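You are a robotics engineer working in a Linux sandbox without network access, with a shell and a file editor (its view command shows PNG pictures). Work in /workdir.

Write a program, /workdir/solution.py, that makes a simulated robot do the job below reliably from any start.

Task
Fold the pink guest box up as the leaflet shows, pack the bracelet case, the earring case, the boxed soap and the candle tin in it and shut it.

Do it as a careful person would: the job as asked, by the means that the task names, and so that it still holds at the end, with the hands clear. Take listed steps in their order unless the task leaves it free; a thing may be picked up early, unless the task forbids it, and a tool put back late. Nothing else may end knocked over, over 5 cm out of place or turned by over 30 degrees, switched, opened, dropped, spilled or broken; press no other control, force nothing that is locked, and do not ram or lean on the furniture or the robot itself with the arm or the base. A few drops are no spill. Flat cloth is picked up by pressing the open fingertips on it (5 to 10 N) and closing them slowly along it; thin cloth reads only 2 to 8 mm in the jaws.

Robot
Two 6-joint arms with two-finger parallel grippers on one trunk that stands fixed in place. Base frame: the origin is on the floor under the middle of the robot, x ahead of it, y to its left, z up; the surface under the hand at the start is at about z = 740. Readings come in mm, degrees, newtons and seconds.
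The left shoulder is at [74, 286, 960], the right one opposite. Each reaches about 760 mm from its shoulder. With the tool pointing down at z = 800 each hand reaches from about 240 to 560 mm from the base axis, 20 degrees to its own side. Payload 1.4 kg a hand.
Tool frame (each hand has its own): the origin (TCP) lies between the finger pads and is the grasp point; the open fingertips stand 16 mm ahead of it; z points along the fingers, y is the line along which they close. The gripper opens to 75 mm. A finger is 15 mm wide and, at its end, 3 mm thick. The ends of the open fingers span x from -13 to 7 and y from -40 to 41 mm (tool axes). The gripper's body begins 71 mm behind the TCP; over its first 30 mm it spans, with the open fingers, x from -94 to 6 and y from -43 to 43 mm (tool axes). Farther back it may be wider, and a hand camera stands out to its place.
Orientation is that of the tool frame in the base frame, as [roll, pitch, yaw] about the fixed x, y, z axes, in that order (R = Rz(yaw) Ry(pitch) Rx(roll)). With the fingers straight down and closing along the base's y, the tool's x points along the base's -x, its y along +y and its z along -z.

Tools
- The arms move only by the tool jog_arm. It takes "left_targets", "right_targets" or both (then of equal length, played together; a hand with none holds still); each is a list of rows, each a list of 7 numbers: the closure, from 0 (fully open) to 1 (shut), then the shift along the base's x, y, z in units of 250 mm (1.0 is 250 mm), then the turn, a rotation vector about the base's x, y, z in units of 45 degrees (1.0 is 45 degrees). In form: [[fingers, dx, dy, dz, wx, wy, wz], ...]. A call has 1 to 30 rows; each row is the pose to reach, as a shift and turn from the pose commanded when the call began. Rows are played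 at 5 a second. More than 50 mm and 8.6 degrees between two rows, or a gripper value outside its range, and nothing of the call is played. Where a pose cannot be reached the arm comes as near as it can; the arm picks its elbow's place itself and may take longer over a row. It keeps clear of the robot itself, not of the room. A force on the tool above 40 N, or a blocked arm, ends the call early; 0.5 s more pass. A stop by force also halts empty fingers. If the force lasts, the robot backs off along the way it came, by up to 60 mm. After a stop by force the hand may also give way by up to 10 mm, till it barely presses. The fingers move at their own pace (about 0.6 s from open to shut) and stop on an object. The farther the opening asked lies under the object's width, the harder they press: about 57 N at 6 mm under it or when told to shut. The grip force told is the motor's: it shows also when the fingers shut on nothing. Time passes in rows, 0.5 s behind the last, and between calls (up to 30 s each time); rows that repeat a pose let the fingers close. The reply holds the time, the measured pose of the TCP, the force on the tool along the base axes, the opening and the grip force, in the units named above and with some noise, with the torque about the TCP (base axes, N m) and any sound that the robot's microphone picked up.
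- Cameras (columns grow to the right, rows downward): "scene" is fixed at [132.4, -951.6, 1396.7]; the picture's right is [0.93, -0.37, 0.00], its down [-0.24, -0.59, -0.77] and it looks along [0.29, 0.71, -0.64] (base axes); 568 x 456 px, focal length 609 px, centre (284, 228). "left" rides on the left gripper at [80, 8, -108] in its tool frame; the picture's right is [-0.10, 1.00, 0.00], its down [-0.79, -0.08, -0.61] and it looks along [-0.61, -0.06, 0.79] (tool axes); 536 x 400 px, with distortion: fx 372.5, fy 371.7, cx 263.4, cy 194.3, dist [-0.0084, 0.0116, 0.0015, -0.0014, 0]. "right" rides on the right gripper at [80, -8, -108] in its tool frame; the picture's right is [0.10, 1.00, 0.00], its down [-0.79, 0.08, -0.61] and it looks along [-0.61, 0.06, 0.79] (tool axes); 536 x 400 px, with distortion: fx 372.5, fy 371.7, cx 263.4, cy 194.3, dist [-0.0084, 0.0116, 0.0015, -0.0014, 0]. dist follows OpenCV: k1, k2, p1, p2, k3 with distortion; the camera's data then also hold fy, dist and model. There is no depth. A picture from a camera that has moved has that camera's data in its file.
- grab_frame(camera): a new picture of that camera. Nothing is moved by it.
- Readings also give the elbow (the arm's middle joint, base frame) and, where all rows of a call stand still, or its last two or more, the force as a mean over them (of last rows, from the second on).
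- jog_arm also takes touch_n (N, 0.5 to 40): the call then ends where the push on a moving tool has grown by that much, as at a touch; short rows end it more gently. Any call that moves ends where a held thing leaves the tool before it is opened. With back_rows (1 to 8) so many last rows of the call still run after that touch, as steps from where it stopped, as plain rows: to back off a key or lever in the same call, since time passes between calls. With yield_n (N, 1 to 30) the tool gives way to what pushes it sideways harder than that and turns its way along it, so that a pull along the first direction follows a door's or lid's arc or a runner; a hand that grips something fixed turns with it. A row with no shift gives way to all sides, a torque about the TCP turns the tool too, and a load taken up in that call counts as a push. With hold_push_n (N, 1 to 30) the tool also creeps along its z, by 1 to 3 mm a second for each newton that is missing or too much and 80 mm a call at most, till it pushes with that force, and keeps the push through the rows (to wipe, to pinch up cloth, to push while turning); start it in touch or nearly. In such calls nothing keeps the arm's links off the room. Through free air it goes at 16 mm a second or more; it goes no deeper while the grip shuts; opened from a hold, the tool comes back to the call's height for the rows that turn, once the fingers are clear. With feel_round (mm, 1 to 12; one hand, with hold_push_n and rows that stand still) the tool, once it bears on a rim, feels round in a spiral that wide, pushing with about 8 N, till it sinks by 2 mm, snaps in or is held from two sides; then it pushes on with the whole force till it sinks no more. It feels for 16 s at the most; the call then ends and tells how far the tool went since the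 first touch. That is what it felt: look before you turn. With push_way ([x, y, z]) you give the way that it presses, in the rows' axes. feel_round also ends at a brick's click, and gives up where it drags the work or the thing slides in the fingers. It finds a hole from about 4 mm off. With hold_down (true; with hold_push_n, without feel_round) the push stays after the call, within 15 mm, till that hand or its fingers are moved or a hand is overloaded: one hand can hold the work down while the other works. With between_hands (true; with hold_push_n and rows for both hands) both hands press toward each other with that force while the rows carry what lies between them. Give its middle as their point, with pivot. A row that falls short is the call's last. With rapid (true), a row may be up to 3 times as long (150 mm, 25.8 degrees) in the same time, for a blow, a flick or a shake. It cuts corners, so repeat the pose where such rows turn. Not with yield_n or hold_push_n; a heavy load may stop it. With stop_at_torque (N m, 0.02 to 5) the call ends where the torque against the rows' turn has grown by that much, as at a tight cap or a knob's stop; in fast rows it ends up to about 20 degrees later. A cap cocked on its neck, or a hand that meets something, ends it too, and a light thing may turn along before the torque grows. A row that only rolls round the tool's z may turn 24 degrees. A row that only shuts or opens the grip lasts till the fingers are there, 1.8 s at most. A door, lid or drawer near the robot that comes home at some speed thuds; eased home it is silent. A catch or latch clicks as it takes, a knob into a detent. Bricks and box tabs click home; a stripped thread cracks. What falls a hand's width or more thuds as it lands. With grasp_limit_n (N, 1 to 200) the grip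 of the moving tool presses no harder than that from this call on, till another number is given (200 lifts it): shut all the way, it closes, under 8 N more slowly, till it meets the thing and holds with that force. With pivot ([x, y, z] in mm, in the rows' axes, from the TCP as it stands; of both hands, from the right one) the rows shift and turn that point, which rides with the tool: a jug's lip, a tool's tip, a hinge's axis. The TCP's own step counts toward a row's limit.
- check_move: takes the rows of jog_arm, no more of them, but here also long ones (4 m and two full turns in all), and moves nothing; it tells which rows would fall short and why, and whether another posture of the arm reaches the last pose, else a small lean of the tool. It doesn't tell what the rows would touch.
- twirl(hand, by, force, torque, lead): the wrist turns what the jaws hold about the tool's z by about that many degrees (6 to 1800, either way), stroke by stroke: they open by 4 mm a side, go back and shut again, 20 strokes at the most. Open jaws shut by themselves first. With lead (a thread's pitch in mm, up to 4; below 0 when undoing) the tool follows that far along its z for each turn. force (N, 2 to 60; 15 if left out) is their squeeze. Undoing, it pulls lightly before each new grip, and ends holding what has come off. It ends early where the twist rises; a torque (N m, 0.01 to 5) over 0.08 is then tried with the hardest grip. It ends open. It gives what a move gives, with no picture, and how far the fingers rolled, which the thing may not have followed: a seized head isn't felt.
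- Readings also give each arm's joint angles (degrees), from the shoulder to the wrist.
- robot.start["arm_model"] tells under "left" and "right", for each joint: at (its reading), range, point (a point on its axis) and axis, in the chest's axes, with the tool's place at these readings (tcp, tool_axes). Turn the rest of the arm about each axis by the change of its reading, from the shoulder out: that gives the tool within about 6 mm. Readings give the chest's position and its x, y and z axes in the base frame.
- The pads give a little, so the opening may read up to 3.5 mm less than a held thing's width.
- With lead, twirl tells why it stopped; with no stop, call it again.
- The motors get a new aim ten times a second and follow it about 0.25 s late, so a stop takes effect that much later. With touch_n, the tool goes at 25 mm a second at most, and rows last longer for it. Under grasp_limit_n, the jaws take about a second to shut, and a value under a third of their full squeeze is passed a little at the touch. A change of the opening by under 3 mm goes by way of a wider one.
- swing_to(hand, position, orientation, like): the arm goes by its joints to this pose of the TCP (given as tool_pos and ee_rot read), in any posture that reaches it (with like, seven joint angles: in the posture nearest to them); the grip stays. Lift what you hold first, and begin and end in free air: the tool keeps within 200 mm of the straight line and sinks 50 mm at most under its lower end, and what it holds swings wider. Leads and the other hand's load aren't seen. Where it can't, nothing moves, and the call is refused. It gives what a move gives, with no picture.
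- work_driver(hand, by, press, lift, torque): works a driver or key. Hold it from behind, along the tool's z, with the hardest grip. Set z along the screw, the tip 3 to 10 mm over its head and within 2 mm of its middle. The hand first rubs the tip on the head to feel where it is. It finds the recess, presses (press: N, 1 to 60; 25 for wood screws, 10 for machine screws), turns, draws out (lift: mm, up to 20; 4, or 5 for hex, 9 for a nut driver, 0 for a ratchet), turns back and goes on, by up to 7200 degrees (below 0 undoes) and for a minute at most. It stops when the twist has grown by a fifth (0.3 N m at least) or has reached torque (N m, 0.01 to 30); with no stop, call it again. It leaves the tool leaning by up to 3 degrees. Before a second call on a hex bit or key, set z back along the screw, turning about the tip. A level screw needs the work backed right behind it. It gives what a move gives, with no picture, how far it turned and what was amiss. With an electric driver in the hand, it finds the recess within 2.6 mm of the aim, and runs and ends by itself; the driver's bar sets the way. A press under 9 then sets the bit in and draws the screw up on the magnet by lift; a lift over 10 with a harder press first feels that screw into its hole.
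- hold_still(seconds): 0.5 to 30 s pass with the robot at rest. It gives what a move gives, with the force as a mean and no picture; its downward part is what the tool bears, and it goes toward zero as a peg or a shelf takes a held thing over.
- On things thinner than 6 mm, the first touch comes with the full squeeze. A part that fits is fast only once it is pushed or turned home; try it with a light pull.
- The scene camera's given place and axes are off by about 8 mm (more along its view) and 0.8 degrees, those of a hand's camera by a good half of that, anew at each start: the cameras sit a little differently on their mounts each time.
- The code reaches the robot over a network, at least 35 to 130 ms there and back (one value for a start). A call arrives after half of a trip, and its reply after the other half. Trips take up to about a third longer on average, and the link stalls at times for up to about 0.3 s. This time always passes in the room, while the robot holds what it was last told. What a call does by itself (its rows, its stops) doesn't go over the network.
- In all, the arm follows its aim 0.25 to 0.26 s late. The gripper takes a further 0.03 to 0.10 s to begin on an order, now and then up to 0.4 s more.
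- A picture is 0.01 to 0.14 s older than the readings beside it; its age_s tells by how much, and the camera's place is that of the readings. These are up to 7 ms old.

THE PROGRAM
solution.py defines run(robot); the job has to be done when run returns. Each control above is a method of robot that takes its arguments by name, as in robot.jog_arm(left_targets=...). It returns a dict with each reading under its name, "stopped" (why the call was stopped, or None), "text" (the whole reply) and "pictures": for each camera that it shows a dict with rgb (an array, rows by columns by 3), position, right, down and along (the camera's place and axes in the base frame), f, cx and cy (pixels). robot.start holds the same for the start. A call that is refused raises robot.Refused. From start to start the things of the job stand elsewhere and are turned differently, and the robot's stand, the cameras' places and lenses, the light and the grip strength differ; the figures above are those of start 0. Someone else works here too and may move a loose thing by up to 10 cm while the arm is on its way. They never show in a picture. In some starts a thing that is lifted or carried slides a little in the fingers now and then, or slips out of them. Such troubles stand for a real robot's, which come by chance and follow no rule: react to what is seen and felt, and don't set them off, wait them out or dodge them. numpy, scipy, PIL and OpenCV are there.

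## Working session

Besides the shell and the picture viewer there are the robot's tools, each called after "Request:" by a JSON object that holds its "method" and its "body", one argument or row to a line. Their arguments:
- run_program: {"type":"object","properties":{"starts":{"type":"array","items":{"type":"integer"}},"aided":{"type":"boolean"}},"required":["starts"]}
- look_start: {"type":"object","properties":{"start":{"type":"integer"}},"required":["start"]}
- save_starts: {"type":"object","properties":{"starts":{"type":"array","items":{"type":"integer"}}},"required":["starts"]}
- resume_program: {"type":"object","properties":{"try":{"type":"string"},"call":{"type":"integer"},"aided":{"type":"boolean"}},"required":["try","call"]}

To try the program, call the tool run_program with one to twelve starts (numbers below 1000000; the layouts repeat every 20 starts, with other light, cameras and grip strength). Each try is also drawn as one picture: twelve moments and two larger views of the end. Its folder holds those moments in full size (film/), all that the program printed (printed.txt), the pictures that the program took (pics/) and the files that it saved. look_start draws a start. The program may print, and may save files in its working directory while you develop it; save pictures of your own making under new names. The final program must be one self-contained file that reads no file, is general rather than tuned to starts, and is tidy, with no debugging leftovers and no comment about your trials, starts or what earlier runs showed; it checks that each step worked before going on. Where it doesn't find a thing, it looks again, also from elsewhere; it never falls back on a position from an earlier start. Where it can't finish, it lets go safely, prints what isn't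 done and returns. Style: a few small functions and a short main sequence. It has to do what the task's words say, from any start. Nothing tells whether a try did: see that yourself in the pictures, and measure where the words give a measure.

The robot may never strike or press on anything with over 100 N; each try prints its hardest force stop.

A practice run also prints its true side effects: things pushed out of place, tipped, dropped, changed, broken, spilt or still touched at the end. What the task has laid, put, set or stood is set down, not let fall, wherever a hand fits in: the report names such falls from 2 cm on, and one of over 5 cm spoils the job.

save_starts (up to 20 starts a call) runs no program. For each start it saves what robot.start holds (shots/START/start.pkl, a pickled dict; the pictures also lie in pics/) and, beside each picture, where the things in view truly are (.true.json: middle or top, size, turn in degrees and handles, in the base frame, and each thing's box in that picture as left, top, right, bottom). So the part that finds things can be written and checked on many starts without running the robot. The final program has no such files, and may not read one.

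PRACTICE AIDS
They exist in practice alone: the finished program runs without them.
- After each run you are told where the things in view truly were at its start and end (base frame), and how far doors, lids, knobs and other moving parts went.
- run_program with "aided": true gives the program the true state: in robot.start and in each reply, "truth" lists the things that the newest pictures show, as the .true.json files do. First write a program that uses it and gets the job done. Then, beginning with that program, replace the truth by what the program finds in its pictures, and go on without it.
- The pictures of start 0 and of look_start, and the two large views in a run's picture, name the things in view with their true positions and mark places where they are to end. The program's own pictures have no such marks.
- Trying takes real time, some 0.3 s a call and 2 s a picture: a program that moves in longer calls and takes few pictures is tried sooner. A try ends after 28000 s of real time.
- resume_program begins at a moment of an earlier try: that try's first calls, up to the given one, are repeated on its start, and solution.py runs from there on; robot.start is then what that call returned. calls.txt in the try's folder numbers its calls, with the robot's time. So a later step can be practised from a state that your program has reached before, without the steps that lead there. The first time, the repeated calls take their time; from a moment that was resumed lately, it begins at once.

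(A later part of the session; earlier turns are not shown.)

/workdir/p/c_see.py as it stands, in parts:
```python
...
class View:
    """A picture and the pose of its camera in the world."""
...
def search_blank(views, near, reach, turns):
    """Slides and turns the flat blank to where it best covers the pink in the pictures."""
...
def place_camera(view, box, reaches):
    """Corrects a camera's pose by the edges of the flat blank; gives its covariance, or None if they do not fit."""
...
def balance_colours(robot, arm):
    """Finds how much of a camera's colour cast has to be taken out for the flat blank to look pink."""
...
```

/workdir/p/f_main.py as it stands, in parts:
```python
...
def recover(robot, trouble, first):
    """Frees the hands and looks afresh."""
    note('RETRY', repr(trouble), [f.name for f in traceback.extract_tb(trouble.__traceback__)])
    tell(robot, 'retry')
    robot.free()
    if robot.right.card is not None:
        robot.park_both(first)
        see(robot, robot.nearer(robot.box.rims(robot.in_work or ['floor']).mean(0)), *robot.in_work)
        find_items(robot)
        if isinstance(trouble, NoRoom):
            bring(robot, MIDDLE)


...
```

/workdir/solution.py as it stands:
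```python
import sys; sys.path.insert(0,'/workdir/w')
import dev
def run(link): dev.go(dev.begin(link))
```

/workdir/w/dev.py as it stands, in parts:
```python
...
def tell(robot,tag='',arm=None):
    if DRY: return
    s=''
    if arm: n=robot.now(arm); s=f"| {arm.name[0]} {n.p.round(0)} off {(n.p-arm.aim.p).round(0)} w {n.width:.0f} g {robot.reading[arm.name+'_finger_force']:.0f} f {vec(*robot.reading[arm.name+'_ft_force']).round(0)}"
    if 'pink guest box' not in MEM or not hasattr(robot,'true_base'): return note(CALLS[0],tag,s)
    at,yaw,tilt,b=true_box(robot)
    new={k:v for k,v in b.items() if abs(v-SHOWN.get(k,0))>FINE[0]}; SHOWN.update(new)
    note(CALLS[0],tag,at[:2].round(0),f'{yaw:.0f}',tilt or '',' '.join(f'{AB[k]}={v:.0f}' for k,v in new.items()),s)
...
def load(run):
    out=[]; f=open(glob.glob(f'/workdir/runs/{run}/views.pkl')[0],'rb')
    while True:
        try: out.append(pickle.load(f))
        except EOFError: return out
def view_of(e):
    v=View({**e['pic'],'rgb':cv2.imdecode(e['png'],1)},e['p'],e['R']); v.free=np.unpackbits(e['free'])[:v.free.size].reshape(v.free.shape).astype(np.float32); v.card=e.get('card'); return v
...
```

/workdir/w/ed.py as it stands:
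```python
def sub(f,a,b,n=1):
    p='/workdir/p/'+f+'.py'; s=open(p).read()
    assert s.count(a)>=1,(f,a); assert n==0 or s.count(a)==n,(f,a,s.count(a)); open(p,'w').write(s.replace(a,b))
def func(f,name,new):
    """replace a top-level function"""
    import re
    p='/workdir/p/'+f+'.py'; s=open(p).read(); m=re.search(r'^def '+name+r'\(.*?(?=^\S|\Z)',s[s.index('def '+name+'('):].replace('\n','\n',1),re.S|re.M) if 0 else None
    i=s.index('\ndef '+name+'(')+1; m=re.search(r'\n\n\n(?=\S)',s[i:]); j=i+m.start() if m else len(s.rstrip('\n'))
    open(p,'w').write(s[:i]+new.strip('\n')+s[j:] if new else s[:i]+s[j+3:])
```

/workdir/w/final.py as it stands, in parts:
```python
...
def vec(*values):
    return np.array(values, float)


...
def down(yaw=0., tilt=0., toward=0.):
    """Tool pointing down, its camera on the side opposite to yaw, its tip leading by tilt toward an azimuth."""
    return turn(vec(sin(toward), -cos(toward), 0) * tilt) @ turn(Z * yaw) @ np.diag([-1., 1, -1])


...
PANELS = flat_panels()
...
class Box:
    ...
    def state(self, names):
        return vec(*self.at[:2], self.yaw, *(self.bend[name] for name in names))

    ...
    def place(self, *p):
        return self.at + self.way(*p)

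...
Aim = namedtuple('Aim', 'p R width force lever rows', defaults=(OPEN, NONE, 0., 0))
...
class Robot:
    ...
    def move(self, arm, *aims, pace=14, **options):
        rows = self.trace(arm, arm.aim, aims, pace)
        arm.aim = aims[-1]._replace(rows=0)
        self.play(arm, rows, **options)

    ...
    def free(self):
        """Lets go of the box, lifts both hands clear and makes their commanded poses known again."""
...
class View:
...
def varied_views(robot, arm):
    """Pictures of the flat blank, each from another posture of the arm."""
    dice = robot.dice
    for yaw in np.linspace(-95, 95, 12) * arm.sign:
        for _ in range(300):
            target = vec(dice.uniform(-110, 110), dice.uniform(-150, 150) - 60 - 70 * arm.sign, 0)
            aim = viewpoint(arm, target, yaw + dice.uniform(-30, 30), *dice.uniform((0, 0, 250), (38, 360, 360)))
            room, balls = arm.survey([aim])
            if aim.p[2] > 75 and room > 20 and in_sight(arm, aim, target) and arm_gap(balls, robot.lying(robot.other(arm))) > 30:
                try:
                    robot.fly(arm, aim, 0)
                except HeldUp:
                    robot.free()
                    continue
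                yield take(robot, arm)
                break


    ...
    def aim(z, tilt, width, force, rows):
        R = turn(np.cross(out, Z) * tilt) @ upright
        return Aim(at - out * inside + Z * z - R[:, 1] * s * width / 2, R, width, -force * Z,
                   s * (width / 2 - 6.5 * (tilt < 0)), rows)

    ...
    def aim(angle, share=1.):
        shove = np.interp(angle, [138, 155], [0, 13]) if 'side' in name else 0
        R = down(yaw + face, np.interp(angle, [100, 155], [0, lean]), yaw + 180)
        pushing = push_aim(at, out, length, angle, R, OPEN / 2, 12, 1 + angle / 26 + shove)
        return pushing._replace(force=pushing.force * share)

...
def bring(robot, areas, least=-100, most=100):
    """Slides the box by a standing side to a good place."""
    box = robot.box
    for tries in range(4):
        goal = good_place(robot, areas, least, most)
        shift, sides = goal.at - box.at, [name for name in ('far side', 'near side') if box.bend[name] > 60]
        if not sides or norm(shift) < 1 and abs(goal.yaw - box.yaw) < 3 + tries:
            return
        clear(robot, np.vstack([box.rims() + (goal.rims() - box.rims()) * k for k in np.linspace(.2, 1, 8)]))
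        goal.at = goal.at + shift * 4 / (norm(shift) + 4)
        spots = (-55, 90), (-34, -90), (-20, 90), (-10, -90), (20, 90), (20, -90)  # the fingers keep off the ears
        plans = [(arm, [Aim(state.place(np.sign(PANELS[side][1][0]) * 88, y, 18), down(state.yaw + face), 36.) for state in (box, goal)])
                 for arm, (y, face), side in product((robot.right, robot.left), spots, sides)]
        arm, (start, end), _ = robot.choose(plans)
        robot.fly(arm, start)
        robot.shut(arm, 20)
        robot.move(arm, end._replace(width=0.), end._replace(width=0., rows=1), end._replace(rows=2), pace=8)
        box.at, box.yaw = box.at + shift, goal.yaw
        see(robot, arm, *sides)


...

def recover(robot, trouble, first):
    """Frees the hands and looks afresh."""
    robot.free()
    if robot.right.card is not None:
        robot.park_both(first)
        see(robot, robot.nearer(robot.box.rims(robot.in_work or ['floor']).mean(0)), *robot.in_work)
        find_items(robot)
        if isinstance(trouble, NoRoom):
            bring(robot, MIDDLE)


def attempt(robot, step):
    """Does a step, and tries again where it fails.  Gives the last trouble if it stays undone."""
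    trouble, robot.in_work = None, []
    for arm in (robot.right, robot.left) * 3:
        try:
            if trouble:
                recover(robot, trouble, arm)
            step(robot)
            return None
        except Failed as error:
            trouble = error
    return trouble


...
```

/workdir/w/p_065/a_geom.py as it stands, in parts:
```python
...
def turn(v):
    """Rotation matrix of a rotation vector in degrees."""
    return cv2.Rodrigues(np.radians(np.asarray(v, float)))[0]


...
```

```bash
cd /workdir && cat w/build.py; cat w/dry.py | head -80
```

```text
"""concatenates p/ into one file without the development hooks: build.py OUT"""
import sys,glob,re,ast,builtins
parts=[open(f).read().strip('\n') for f in sorted(glob.glob('/workdir/p/*.py'))]
lines=[l for l in '\n\n\n'.join(parts).split('\n') if not re.match(r'\s*((note|tell|roomy|tried|snap|keep|record|seen|spotted|set_true_base)\(|TAG\[0\] =)',l)]
src='\n'.join(lines)+'\n'; tree=ast.parse(src); open(sys.argv[1],'w').write(src)
stored={n.id for n in ast.walk(tree) if isinstance(n,ast.Name) and isinstance(n.ctx,ast.Store)}|{n.name for n in ast.walk(tree) if isinstance(n,(ast.FunctionDef,ast.ClassDef,ast.ExceptHandler))}|{n.arg for n in ast.walk(tree) if isinstance(n,ast.arg)}|{(a.asname or a.name) for n in ast.walk(tree) if isinstance(n,(ast.Import,ast.ImportFrom)) for a in n.names}
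loaded={n.id for n in ast.walk(tree) if isinstance(n,ast.Name) and isinstance(n.ctx,ast.Load)}; attrs={n.attr for n in ast.walk(tree) if isinstance(n,ast.Attribute) and isinstance(n.ctx,ast.Load)}
print(len(lines),'lines; undefined',loaded-stored-set(dir(builtins)),'; unused',stored-loaded-attrs-{'_','run','__init__',None},'; long',[i+1 for i,l in enumerate(lines) if len(l)>132])
for f in ast.walk(tree):
    if isinstance(f,ast.FunctionDef):
        s={n.id for n in ast.walk(f) if isinstance(n,ast.Name) and isinstance(n.ctx,ast.Store)}|{a.arg for a in f.args.args}; l={n.id for n in ast.walk(f) if isinstance(n,ast.Name) and isinstance(n.ctx,ast.Load)}
        if s-l-{'_','self'}: print('  unused in',f.name,s-l-{'_','self'})
"""kinematic dry run: python3 w/dry.py START..."""
import sys,os,time; os.makedirs('/tmp/dry',exist_ok=True); os.chdir('/tmp/dry'); sys.path.insert(0,'/workdir/w')
from dev import *
import dev,lay,kin
class Fake:
    class Refused(Exception): pass
    def __init__(s,n):
        s.start=pickle.load(open(f'/workdir/shots/{n}/start.pkl','rb')); s.start['truth']=list(lay.truth(n).values())
        s.r={**s.start,'text':'','stopped':None,'t':0}; s.cmd={h:kin.pose(s.r,h) for h in kin.SIGN}; s.bot=None
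    def set(s,h,p,R,q):
        s.cmd[h]=(p,R); s.r=dict(s.r); s.r[h+'_tool_pos']=list(p); s.r[h+'_ee_rot']=list(Rotation.from_matrix(R).as_euler('xyz',degrees=True)); s.r[h+'_joint angles']=list(np.insert(q,2,0))
    def swing_to(s,hand,position,orientation,like): s.set(hand,vec(*position),Rotation.from_euler('xyz',orientation,degrees=True).as_matrix(),np.delete(like,2)); return s.r
    def jog_arm(s,left_targets=None,right_targets=None,rapid=False,**kw):
        for h,rows in (('left',left_targets),('right',right_targets)):
            if not rows: continue
            p0,R0=s.cmd[h]; arm=getattr(s.bot,h); other=s.bot.other(arm); worst=np.full(4,999.); things=s.bot.things(); fn=[f.name for f in traceback.extract_stack() if '/p/' in f.filename]
            for i,w in enumerate(rows):
                p=p0+np.array(w[1:4])*250; R=turn(np.array(w[4:])*45)@R0; q,e=arm.angles(p,R); e=min(e,(q-LOWEST).min(),(HIGHEST-q).min())
                b=np.array([[arm.balls(q,75*(1-w[0]))]*2]); tp,tR=arm.tool(q)
                hg=hand_gap(Aim(tp+tR@TIP,tR,75*(1-w[0])),things) if 'fly' in fn and 2<i<len(rows)-3 else 99
                worst=np.minimum(worst,[e,arm.room(b),arm_gap(b,s.bot.lying(other)),hg]) if 'fly' in fn else np.minimum(worst,[e,99,arm_gap(b,s.bot.lying(other)),99])
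            if worst[0]<-1 or worst[1:3].min()<-3 or worst[3]<-1: print('TIGHT',fn[1:-1],h,worst.round(0))
            q2=arm.solve(arm.aim._replace(force=NONE))[1] if arm.aim.force.any() else q; s.set(h,*arm.pose(q2),q2); s.cmd[h]=(p,R); s.r[h+'_width']=max(75*(1-w[0]),s.item if w[0]==1 and ('pick_up' in fn or 'put_down' in fn) else 2.5*('turn_ear' in fn)); s.r[h+'_finger_force']=50; s.r['t']+=len(rows)/5+.6; s.r['text']='click click' if 'lock_front' in fn else ''
        return s.r
    def hold_still(s,seconds): s.r['t']+=seconds; return {**s.r,'text':'','left_width':45,'right_width':45}
def take(robot,arm): robot.link.r.r['t']+=2
dev.fit_box=lambda box,views,names:(box,1)
def tk(robot,arm):
    robot.link.r.r['t']+=2; v=type('V',(),{})(); v.p=arm.aim.p+arm.aim.R@(arm.mount[0]-TIP); return v
dev.take=tk; dev.fit_item=lambda *a:True; dev.seen=lambda *a:0
def find(r):
    for it in r.items:
        if it.at is None: it.at,it.R,_=item_truth(MEM,r.true_base,it.name)
dev.find_items=find; STEPS[1]=('items',find)
pu=dev.pick_up
def pick_up(robot,arm,item,pick):
    robot.link.r.item=item.size[1]; print('  pick',item.name,arm.name,item.at,round(heading(pick.R@down())),round(np.degrees(np.arccos(-pick.R[2,2]))),pick.width); return pu(robot,arm,item,pick)
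dev.pick_up=pick_up
dev.note=lambda *a: a[0][:3] in('   ','KEP') and a[0] not in('   hold',) or print(' ',*a,[f.name for f in traceback.extract_stack() if '/p/' in f.filename][1:-1] if a[0]=='room' else '')
for n in map(int,sys.argv[1:]):
    MEM.clear(); f=Fake(n); r=Robot(Spy(f)); f.bot=r; t=MEM['pink guest box']; c=vec(*t['centre'][:2],752); r.true_base=turn(Z*(t['yaw']%360-180)),c; print('START',n,c[:2]); t0=time.time()
    for a in (r.left,r.right): a.base=r.true_base; a.errors=np.zeros(24); r.settle(a); r.swing(a,r.rest(a))
    go(r,1,int(os.environ.get('LAST',99))); print('  t',round(f.r['t']),round(time.time()-t0))
```

```bash
cd /workdir && python3 - <<'E'
import sys; sys.path.insert(0,'/workdir/w')
from ed import *
sub('e_fold','''        plans = [(arm, [Aim(state.place(np.sign(PANELS[side][1][0]) * 88, y, 18), down(state.yaw + face), 36.) for state in (box, goal)])
                 for arm, (y, face), side in product((robot.right, robot.left), spots, sides)]''','''        xs = [np.sign(PANELS[side][1][0]) * 88 for side in sides]
        plans = [(arm, [Aim(state.place(x, y, 18), down(state.yaw + face), 36.) for state in (box, goal)])
                 for arm, (y, face), x in product((robot.right, robot.left), spots, xs)]''')
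sub('f_main','''def recover(robot, trouble, first):''','''def let_go(robot):
    """Frees the hands; a held item is first lowered onto what lies under it."""
    robot.free()
    arm, robot.holder = robot.holder, None
    if arm:
        with suppress(Failed):
            robot.move(arm, arm.aim._replace(p=vec(*arm.aim.p[:2], 3)), touch_n=20)
        robot.free()


def recover(robot, trouble, first):''')
sub('f_main','''    tell(robot, 'retry')
    robot.free()
''','''    tell(robot, 'retry')
    let_go(robot)
''')
sub('f_main','''            robot.free()
            print(''','''            let_go(robot)
            print(''')
sub('f_main','''        except Failed as error:
''','''        except (Failed, robot.link.Refused, cv2.error, ValueError) as error:  # the last two: a picture with nothing to fit
''')
E
grep -n "class Refused\|Refused" p/*.py | cut -c1-150; python3 w/build.py w/final.py; grep -n '  # ' w/final.py | cut -c1-190; LAST=10 timeout 400 python3 w/dry.py 7 2>&1 | tail -12 | cut -c1-200
```

```text
p/b_arm.py:274:        except self.link.Refused:
p/f_main.py:103:        except (Failed, robot.link.Refused, cv2.error, ValueError) as error:  # the last two: a picture with nothing to fit
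1929 lines; undefined set() ; unused set() ; long []
165:        self.seat = None  # its middle and axes in the hand that holds it
166:        self.missed = []  # orientations of the hand in which it could not be picked up
175:        self.period = 1 if self.round else 360 if self.tin else 90 if square else 180  # it looks the same when turned by this
212:STIFFNESS = vec(1.35, 1.35, 1.35, .2, .2, .2)  # N m per degree
213:LASH = vec(.155, .03, .03, .07, .04, .04)  # how far a joint trails its reading
216:BOARD = 752.  # about how high the blank lies
230:BASKET = np.array(list(product((180, 205, 240), range(-740, -390, 12), (68,))))  # beyond the right end of the board
231:WALL = 598.  # beyond its left end
385:        self.in_work = []  # the creases that a mishap would leave in doubt
1081:        weights = (.6, .4, .3) if item.roll == UPRIGHT else (.15, .7, .7)  # of its label and of its two rims
1388:KEEPS = .58  # share of its bend that a crease keeps
1389:HALF_ROLLED = {'front': 51., 'ridge': 45., 'inner': 55.}  # how the front wall stands if it is rolled but not locked
1438:    at = at + upright[:, 0] * 20 * (name == 'inner')  # so that the gripper's body stays between the sides
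1473:        plans.sort(key=lambda plan: min(plan[0].solve(aim)[1][2] for aim in plan[1][2:7]) < 55)  # a bent elbow is softer
1632:        spots = (-55, 90), (-34, -90), (-20, 90), (-10, -90), (20, 90), (20, -90)  # the fingers keep off the ears
1651:    # bend of the front wall and of the roll, tilt and opening of the hand, force on the inner and on the front wall
1746:    if box.bend['lid'] > 10 and box.bend['back'] < 15:  # an ear may stand in the way of the wall
1917:        except (Failed, robot.link.Refused, cv2.error, ValueError) as error:  # the last two: a picture with nothing to fit
START 7 [ 437. -130.]
TIGHT ['fold_sides', 'fold_up', 'sweep', 'park', 'fly'] left [ 20. -28.  44.  36.]
  bring [ 437. -130.] [-88.92   5.55   0.  ] 0 
  bring [ 348. -126.] [ 0.79 44.99  0.  ] 0 
  bring [348. -81.] [68.84 47.81  0.  ] 0 
     hold [ 0. 28.  0.] 20 0 14 [ -82.2  -253.33   22.12] 
  pick bracelet case left [-32.5  372.62   8.  ] 11 12 64.0
  pick earring case left [-82.75 473.52   1.  ] 100 12 70.0
  pick boxed soap left [110.01 343.13   8.  ] 1 12 75.0
  pick candle tin right [ 127.31 -384.28   10.  ] -61 24 75.0
  DONE 
  t 1149 50
```

```bash
cd /workdir && cat > w/t60.py <<'E'
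import sys,glob,os,pickle
sys.path.insert(0,'/workdir/w')
from dev import *
import dev
def first(run,n=30):
    out=[]; f=open(f'/workdir/runs/{run}/views.pkl','rb')
    while len(out)<n:
        try: out.append(pickle.load(f))
        except EOFError: break
    return out
for run,name in (('065_start188','left'),('060_start163','right'),('053_start132','right'),('065_start196','left')):
    es=[e for e in first(run) if e['tag']=='cal' and e['arm']==name][:12]
    arm=Arm(name)
    def mk(e,cast):
        v=View({**e['pic'],'rgb':cv2.imdecode(e['png'],1)},e['p'],e['R'],cast); v.free=view_of(e).free; return v
    for e in es[:12:3]:
        dev.look=lambda *a: mk(e,NONE)
        balance_colours(None,arm)
    ok=0
    for e in es:
        v=mk(e,arm.cast); assert v.tone.dtype==np.float32
        _, at, yaw = search_blank([v], NONE, 80, np.arange(-8, 9, 2.))
        v.p, v.R = turn(-Z * yaw) @ (v.p - at), turn(-Z * yaw) @ v.R
        ok+= place_camera(v,Box(),(30, 30, 20, 12, 8, 5, 3, 3)) is not None
    print(run,ok,len(es))
E
python3 w/t60.py
```

```text
cast left 153 [-15.5   0.    6.8]
cast left 113 [-15.5   0.    6.5]
cast left 363 [-15.9   0.    6.9]
cast left 117 [-15.6   0.    6.6]
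065_start188 12 12
cast right 0 [0. 0. 0.]
cast right 0 [0. 0. 0.]
cast right 3 [0. 0. 0.]
cast right 9 [0. 0. 0.]
   camera [-15.  -21.5   1.8   1.9  -2.8  -2.4] 102 65 0.83
   camera [19.6 11.1 -3.7 -0.8  2.1 -0.1] 156 91 0.56
   camera [ 54.2 107.2 -15.4 -11.9   6.2 -14.4] 100 51 0.78
   camera [11.9  5.3  3.8 -0.3  1.7 -0.8] 116 70 0.48
   camera [ 4.8 -1.9 -0.6  0.4  0.2  0.3] 127 72 1.22
   camera [-2.2 -2.8  0.9  0.2 -0.1  0.8] 95 58 1.39
060_start163 5 12
cast right 0 [0. 0. 0.]
cast right 0 [0. 0. 0.]
cast right 6 [0. 0. 0.]
cast right 175 [0.4 0.  0. ]
   camera [-0.6 -1.5 -4.6  0.  -0.8  0.5] 183 116 0.82
   camera [ 0.7  1.   0.1 -0.2 -0.3  0.1] 169 107 0.4
053_start132 12 12
cast left 151 [-4.4  0.   0. ]
cast left 247 [-2.1  0.   0. ]
cast left 135 [-4.3  0.   0. ]
cast left 252 [-3.8  0.   0. ]
   camera [ 2.  -6.8 -1.8  0.5 -0.2  0.8] 155 95 0.34
065_start196 12 12
```

```bash
cd /workdir && python3 w/build.py solution.py && cp solution.py w/sol_066.py && cp -r p w/p_066 && grep -n "open(\|pickle\|truth\|traceback\|print(" solution.py; sed -n 1,20p solution.py; tail -95 solution.py
```

```text
1929 lines; undefined set() ; unused set() ; long []
1928:            print(f'Stopped, since {trouble}.  Not done:', '; '.join(what for what, _ in STEPS[number:]))
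"""Folds the pink guest box, packs it and shuts it.

Places are in mm, angles in degrees.  The world frame is that of the flat blank as first
seen: origin on top of the middle of its floor, y toward the front wall, x away from the robot.
"""
import re
from collections import namedtuple
from contextlib import suppress
from functools import cached_property
from itertools import count, product

import cv2
import numpy as np
from scipy import ndimage
from scipy.spatial.transform import Rotation

X, Y, Z = np.eye(3)
NONE = np.zeros(3)


        for arm in (robot.left, robot.right):
            balance_colours(robot, arm)
            calibrate(robot, arm)
            robot.park(arm)


def fold_sides(robot):
    box, sides = robot.box, [('near side', NEAR), ('far side', FAR)]
    for name, areas in sides[::1 if robot.in_base(robot.right)[0] > 385 else -1]:
        if not is_set(box, name, 155):
            bring(robot, areas)
            fold_up(robot, name, (66, 75, 50, 20, -10), [(0, 82), (20, 82), (0, 110), (20, 125), (55, 95)], 155)


def fold_back_ears(robot):
    bring(robot, FRONT)
    fold_ears(robot, robot.right, 'back', [(0, 82), (0, 110)], 158)


def fold_front_ears(robot):
    if robot.box.bend['far front ear'] < 45:
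        bring(robot, FRONT)
        lift_inner_wall(robot, 17)
    bring(robot, FRONT)
    fold_ears(robot, robot.left, 'front', [(-15, 55), (-15, 120)], 151)


def fold_wings_and_flap(robot):
    wings = [('far wing', 336, -100, 58, 160), ('near wing', 378, -68, 100, 160)][::1 if robot.box.at[0] < 58 else -1]
    for name, nearest, least, most, top in wings + [('flap', 380, -100, 100, 115)]:
        if not is_set(robot.box, name, top):
            bring(robot, [(nearest, 420, -36, 60)], least, most)
            fold_up(robot, name, (0, 20, -20), [(0, -50), (0, -25), (0, 0)], top)


def pack_all(robot):
    for item in robot.items:
        pack(robot, item)


STEPS = [('finding the blank', get_ready),
         ('finding the items', find_items),
         ('folding the sides', fold_sides),
         ('folding the back ears', fold_back_ears),
         ('folding the front ears', fold_front_ears),
         ('locking the front wall', fold_front),
         ('folding the wings and the flap', fold_wings_and_flap),
         ('raising the back wall', raise_lid),
         ('packing the items', pack_all),
         ('shutting the lid', shut_lid)]


def let_go(robot):
    """Frees the hands; a held item is first lowered onto what lies under it."""
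    robot.free()
    arm, robot.holder = robot.holder, None
    if arm:
        with suppress(Failed):
            robot.move(arm, arm.aim._replace(p=vec(*arm.aim.p[:2], 3)), touch_n=20)
        robot.free()


def recover(robot, trouble, first):
    """Frees the hands and looks afresh."""
    let_go(robot)
    if robot.right.card is not None:
        robot.park_both(first)
        see(robot, robot.nearer(robot.box.rims(robot.in_work or ['floor']).mean(0)), *robot.in_work)
        find_items(robot)
        if isinstance(trouble, NoRoom):
            bring(robot, MIDDLE)


def attempt(robot, step):
    """Does a step, and tries again where it fails.  Gives the last trouble if it stays undone."""
    trouble, robot.in_work = None, []
    for arm in (robot.right, robot.left) * 3:
        try:
            if trouble:
                recover(robot, trouble, arm)
            step(robot)
            return None
        except (Failed, robot.link.Refused, cv2.error, ValueError) as error:  # the last two: a picture with nothing to fit
            trouble = error
    return trouble


def run(link):
    robot = Robot(link)
    for number, (_, step) in enumerate(STEPS):
        trouble = attempt(robot, step)
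        if trouble:
            let_go(robot)
            print(f'Stopped, since {trouble}.  Not done:', '; '.join(what for what, _ in STEPS[number:]))
            return
```

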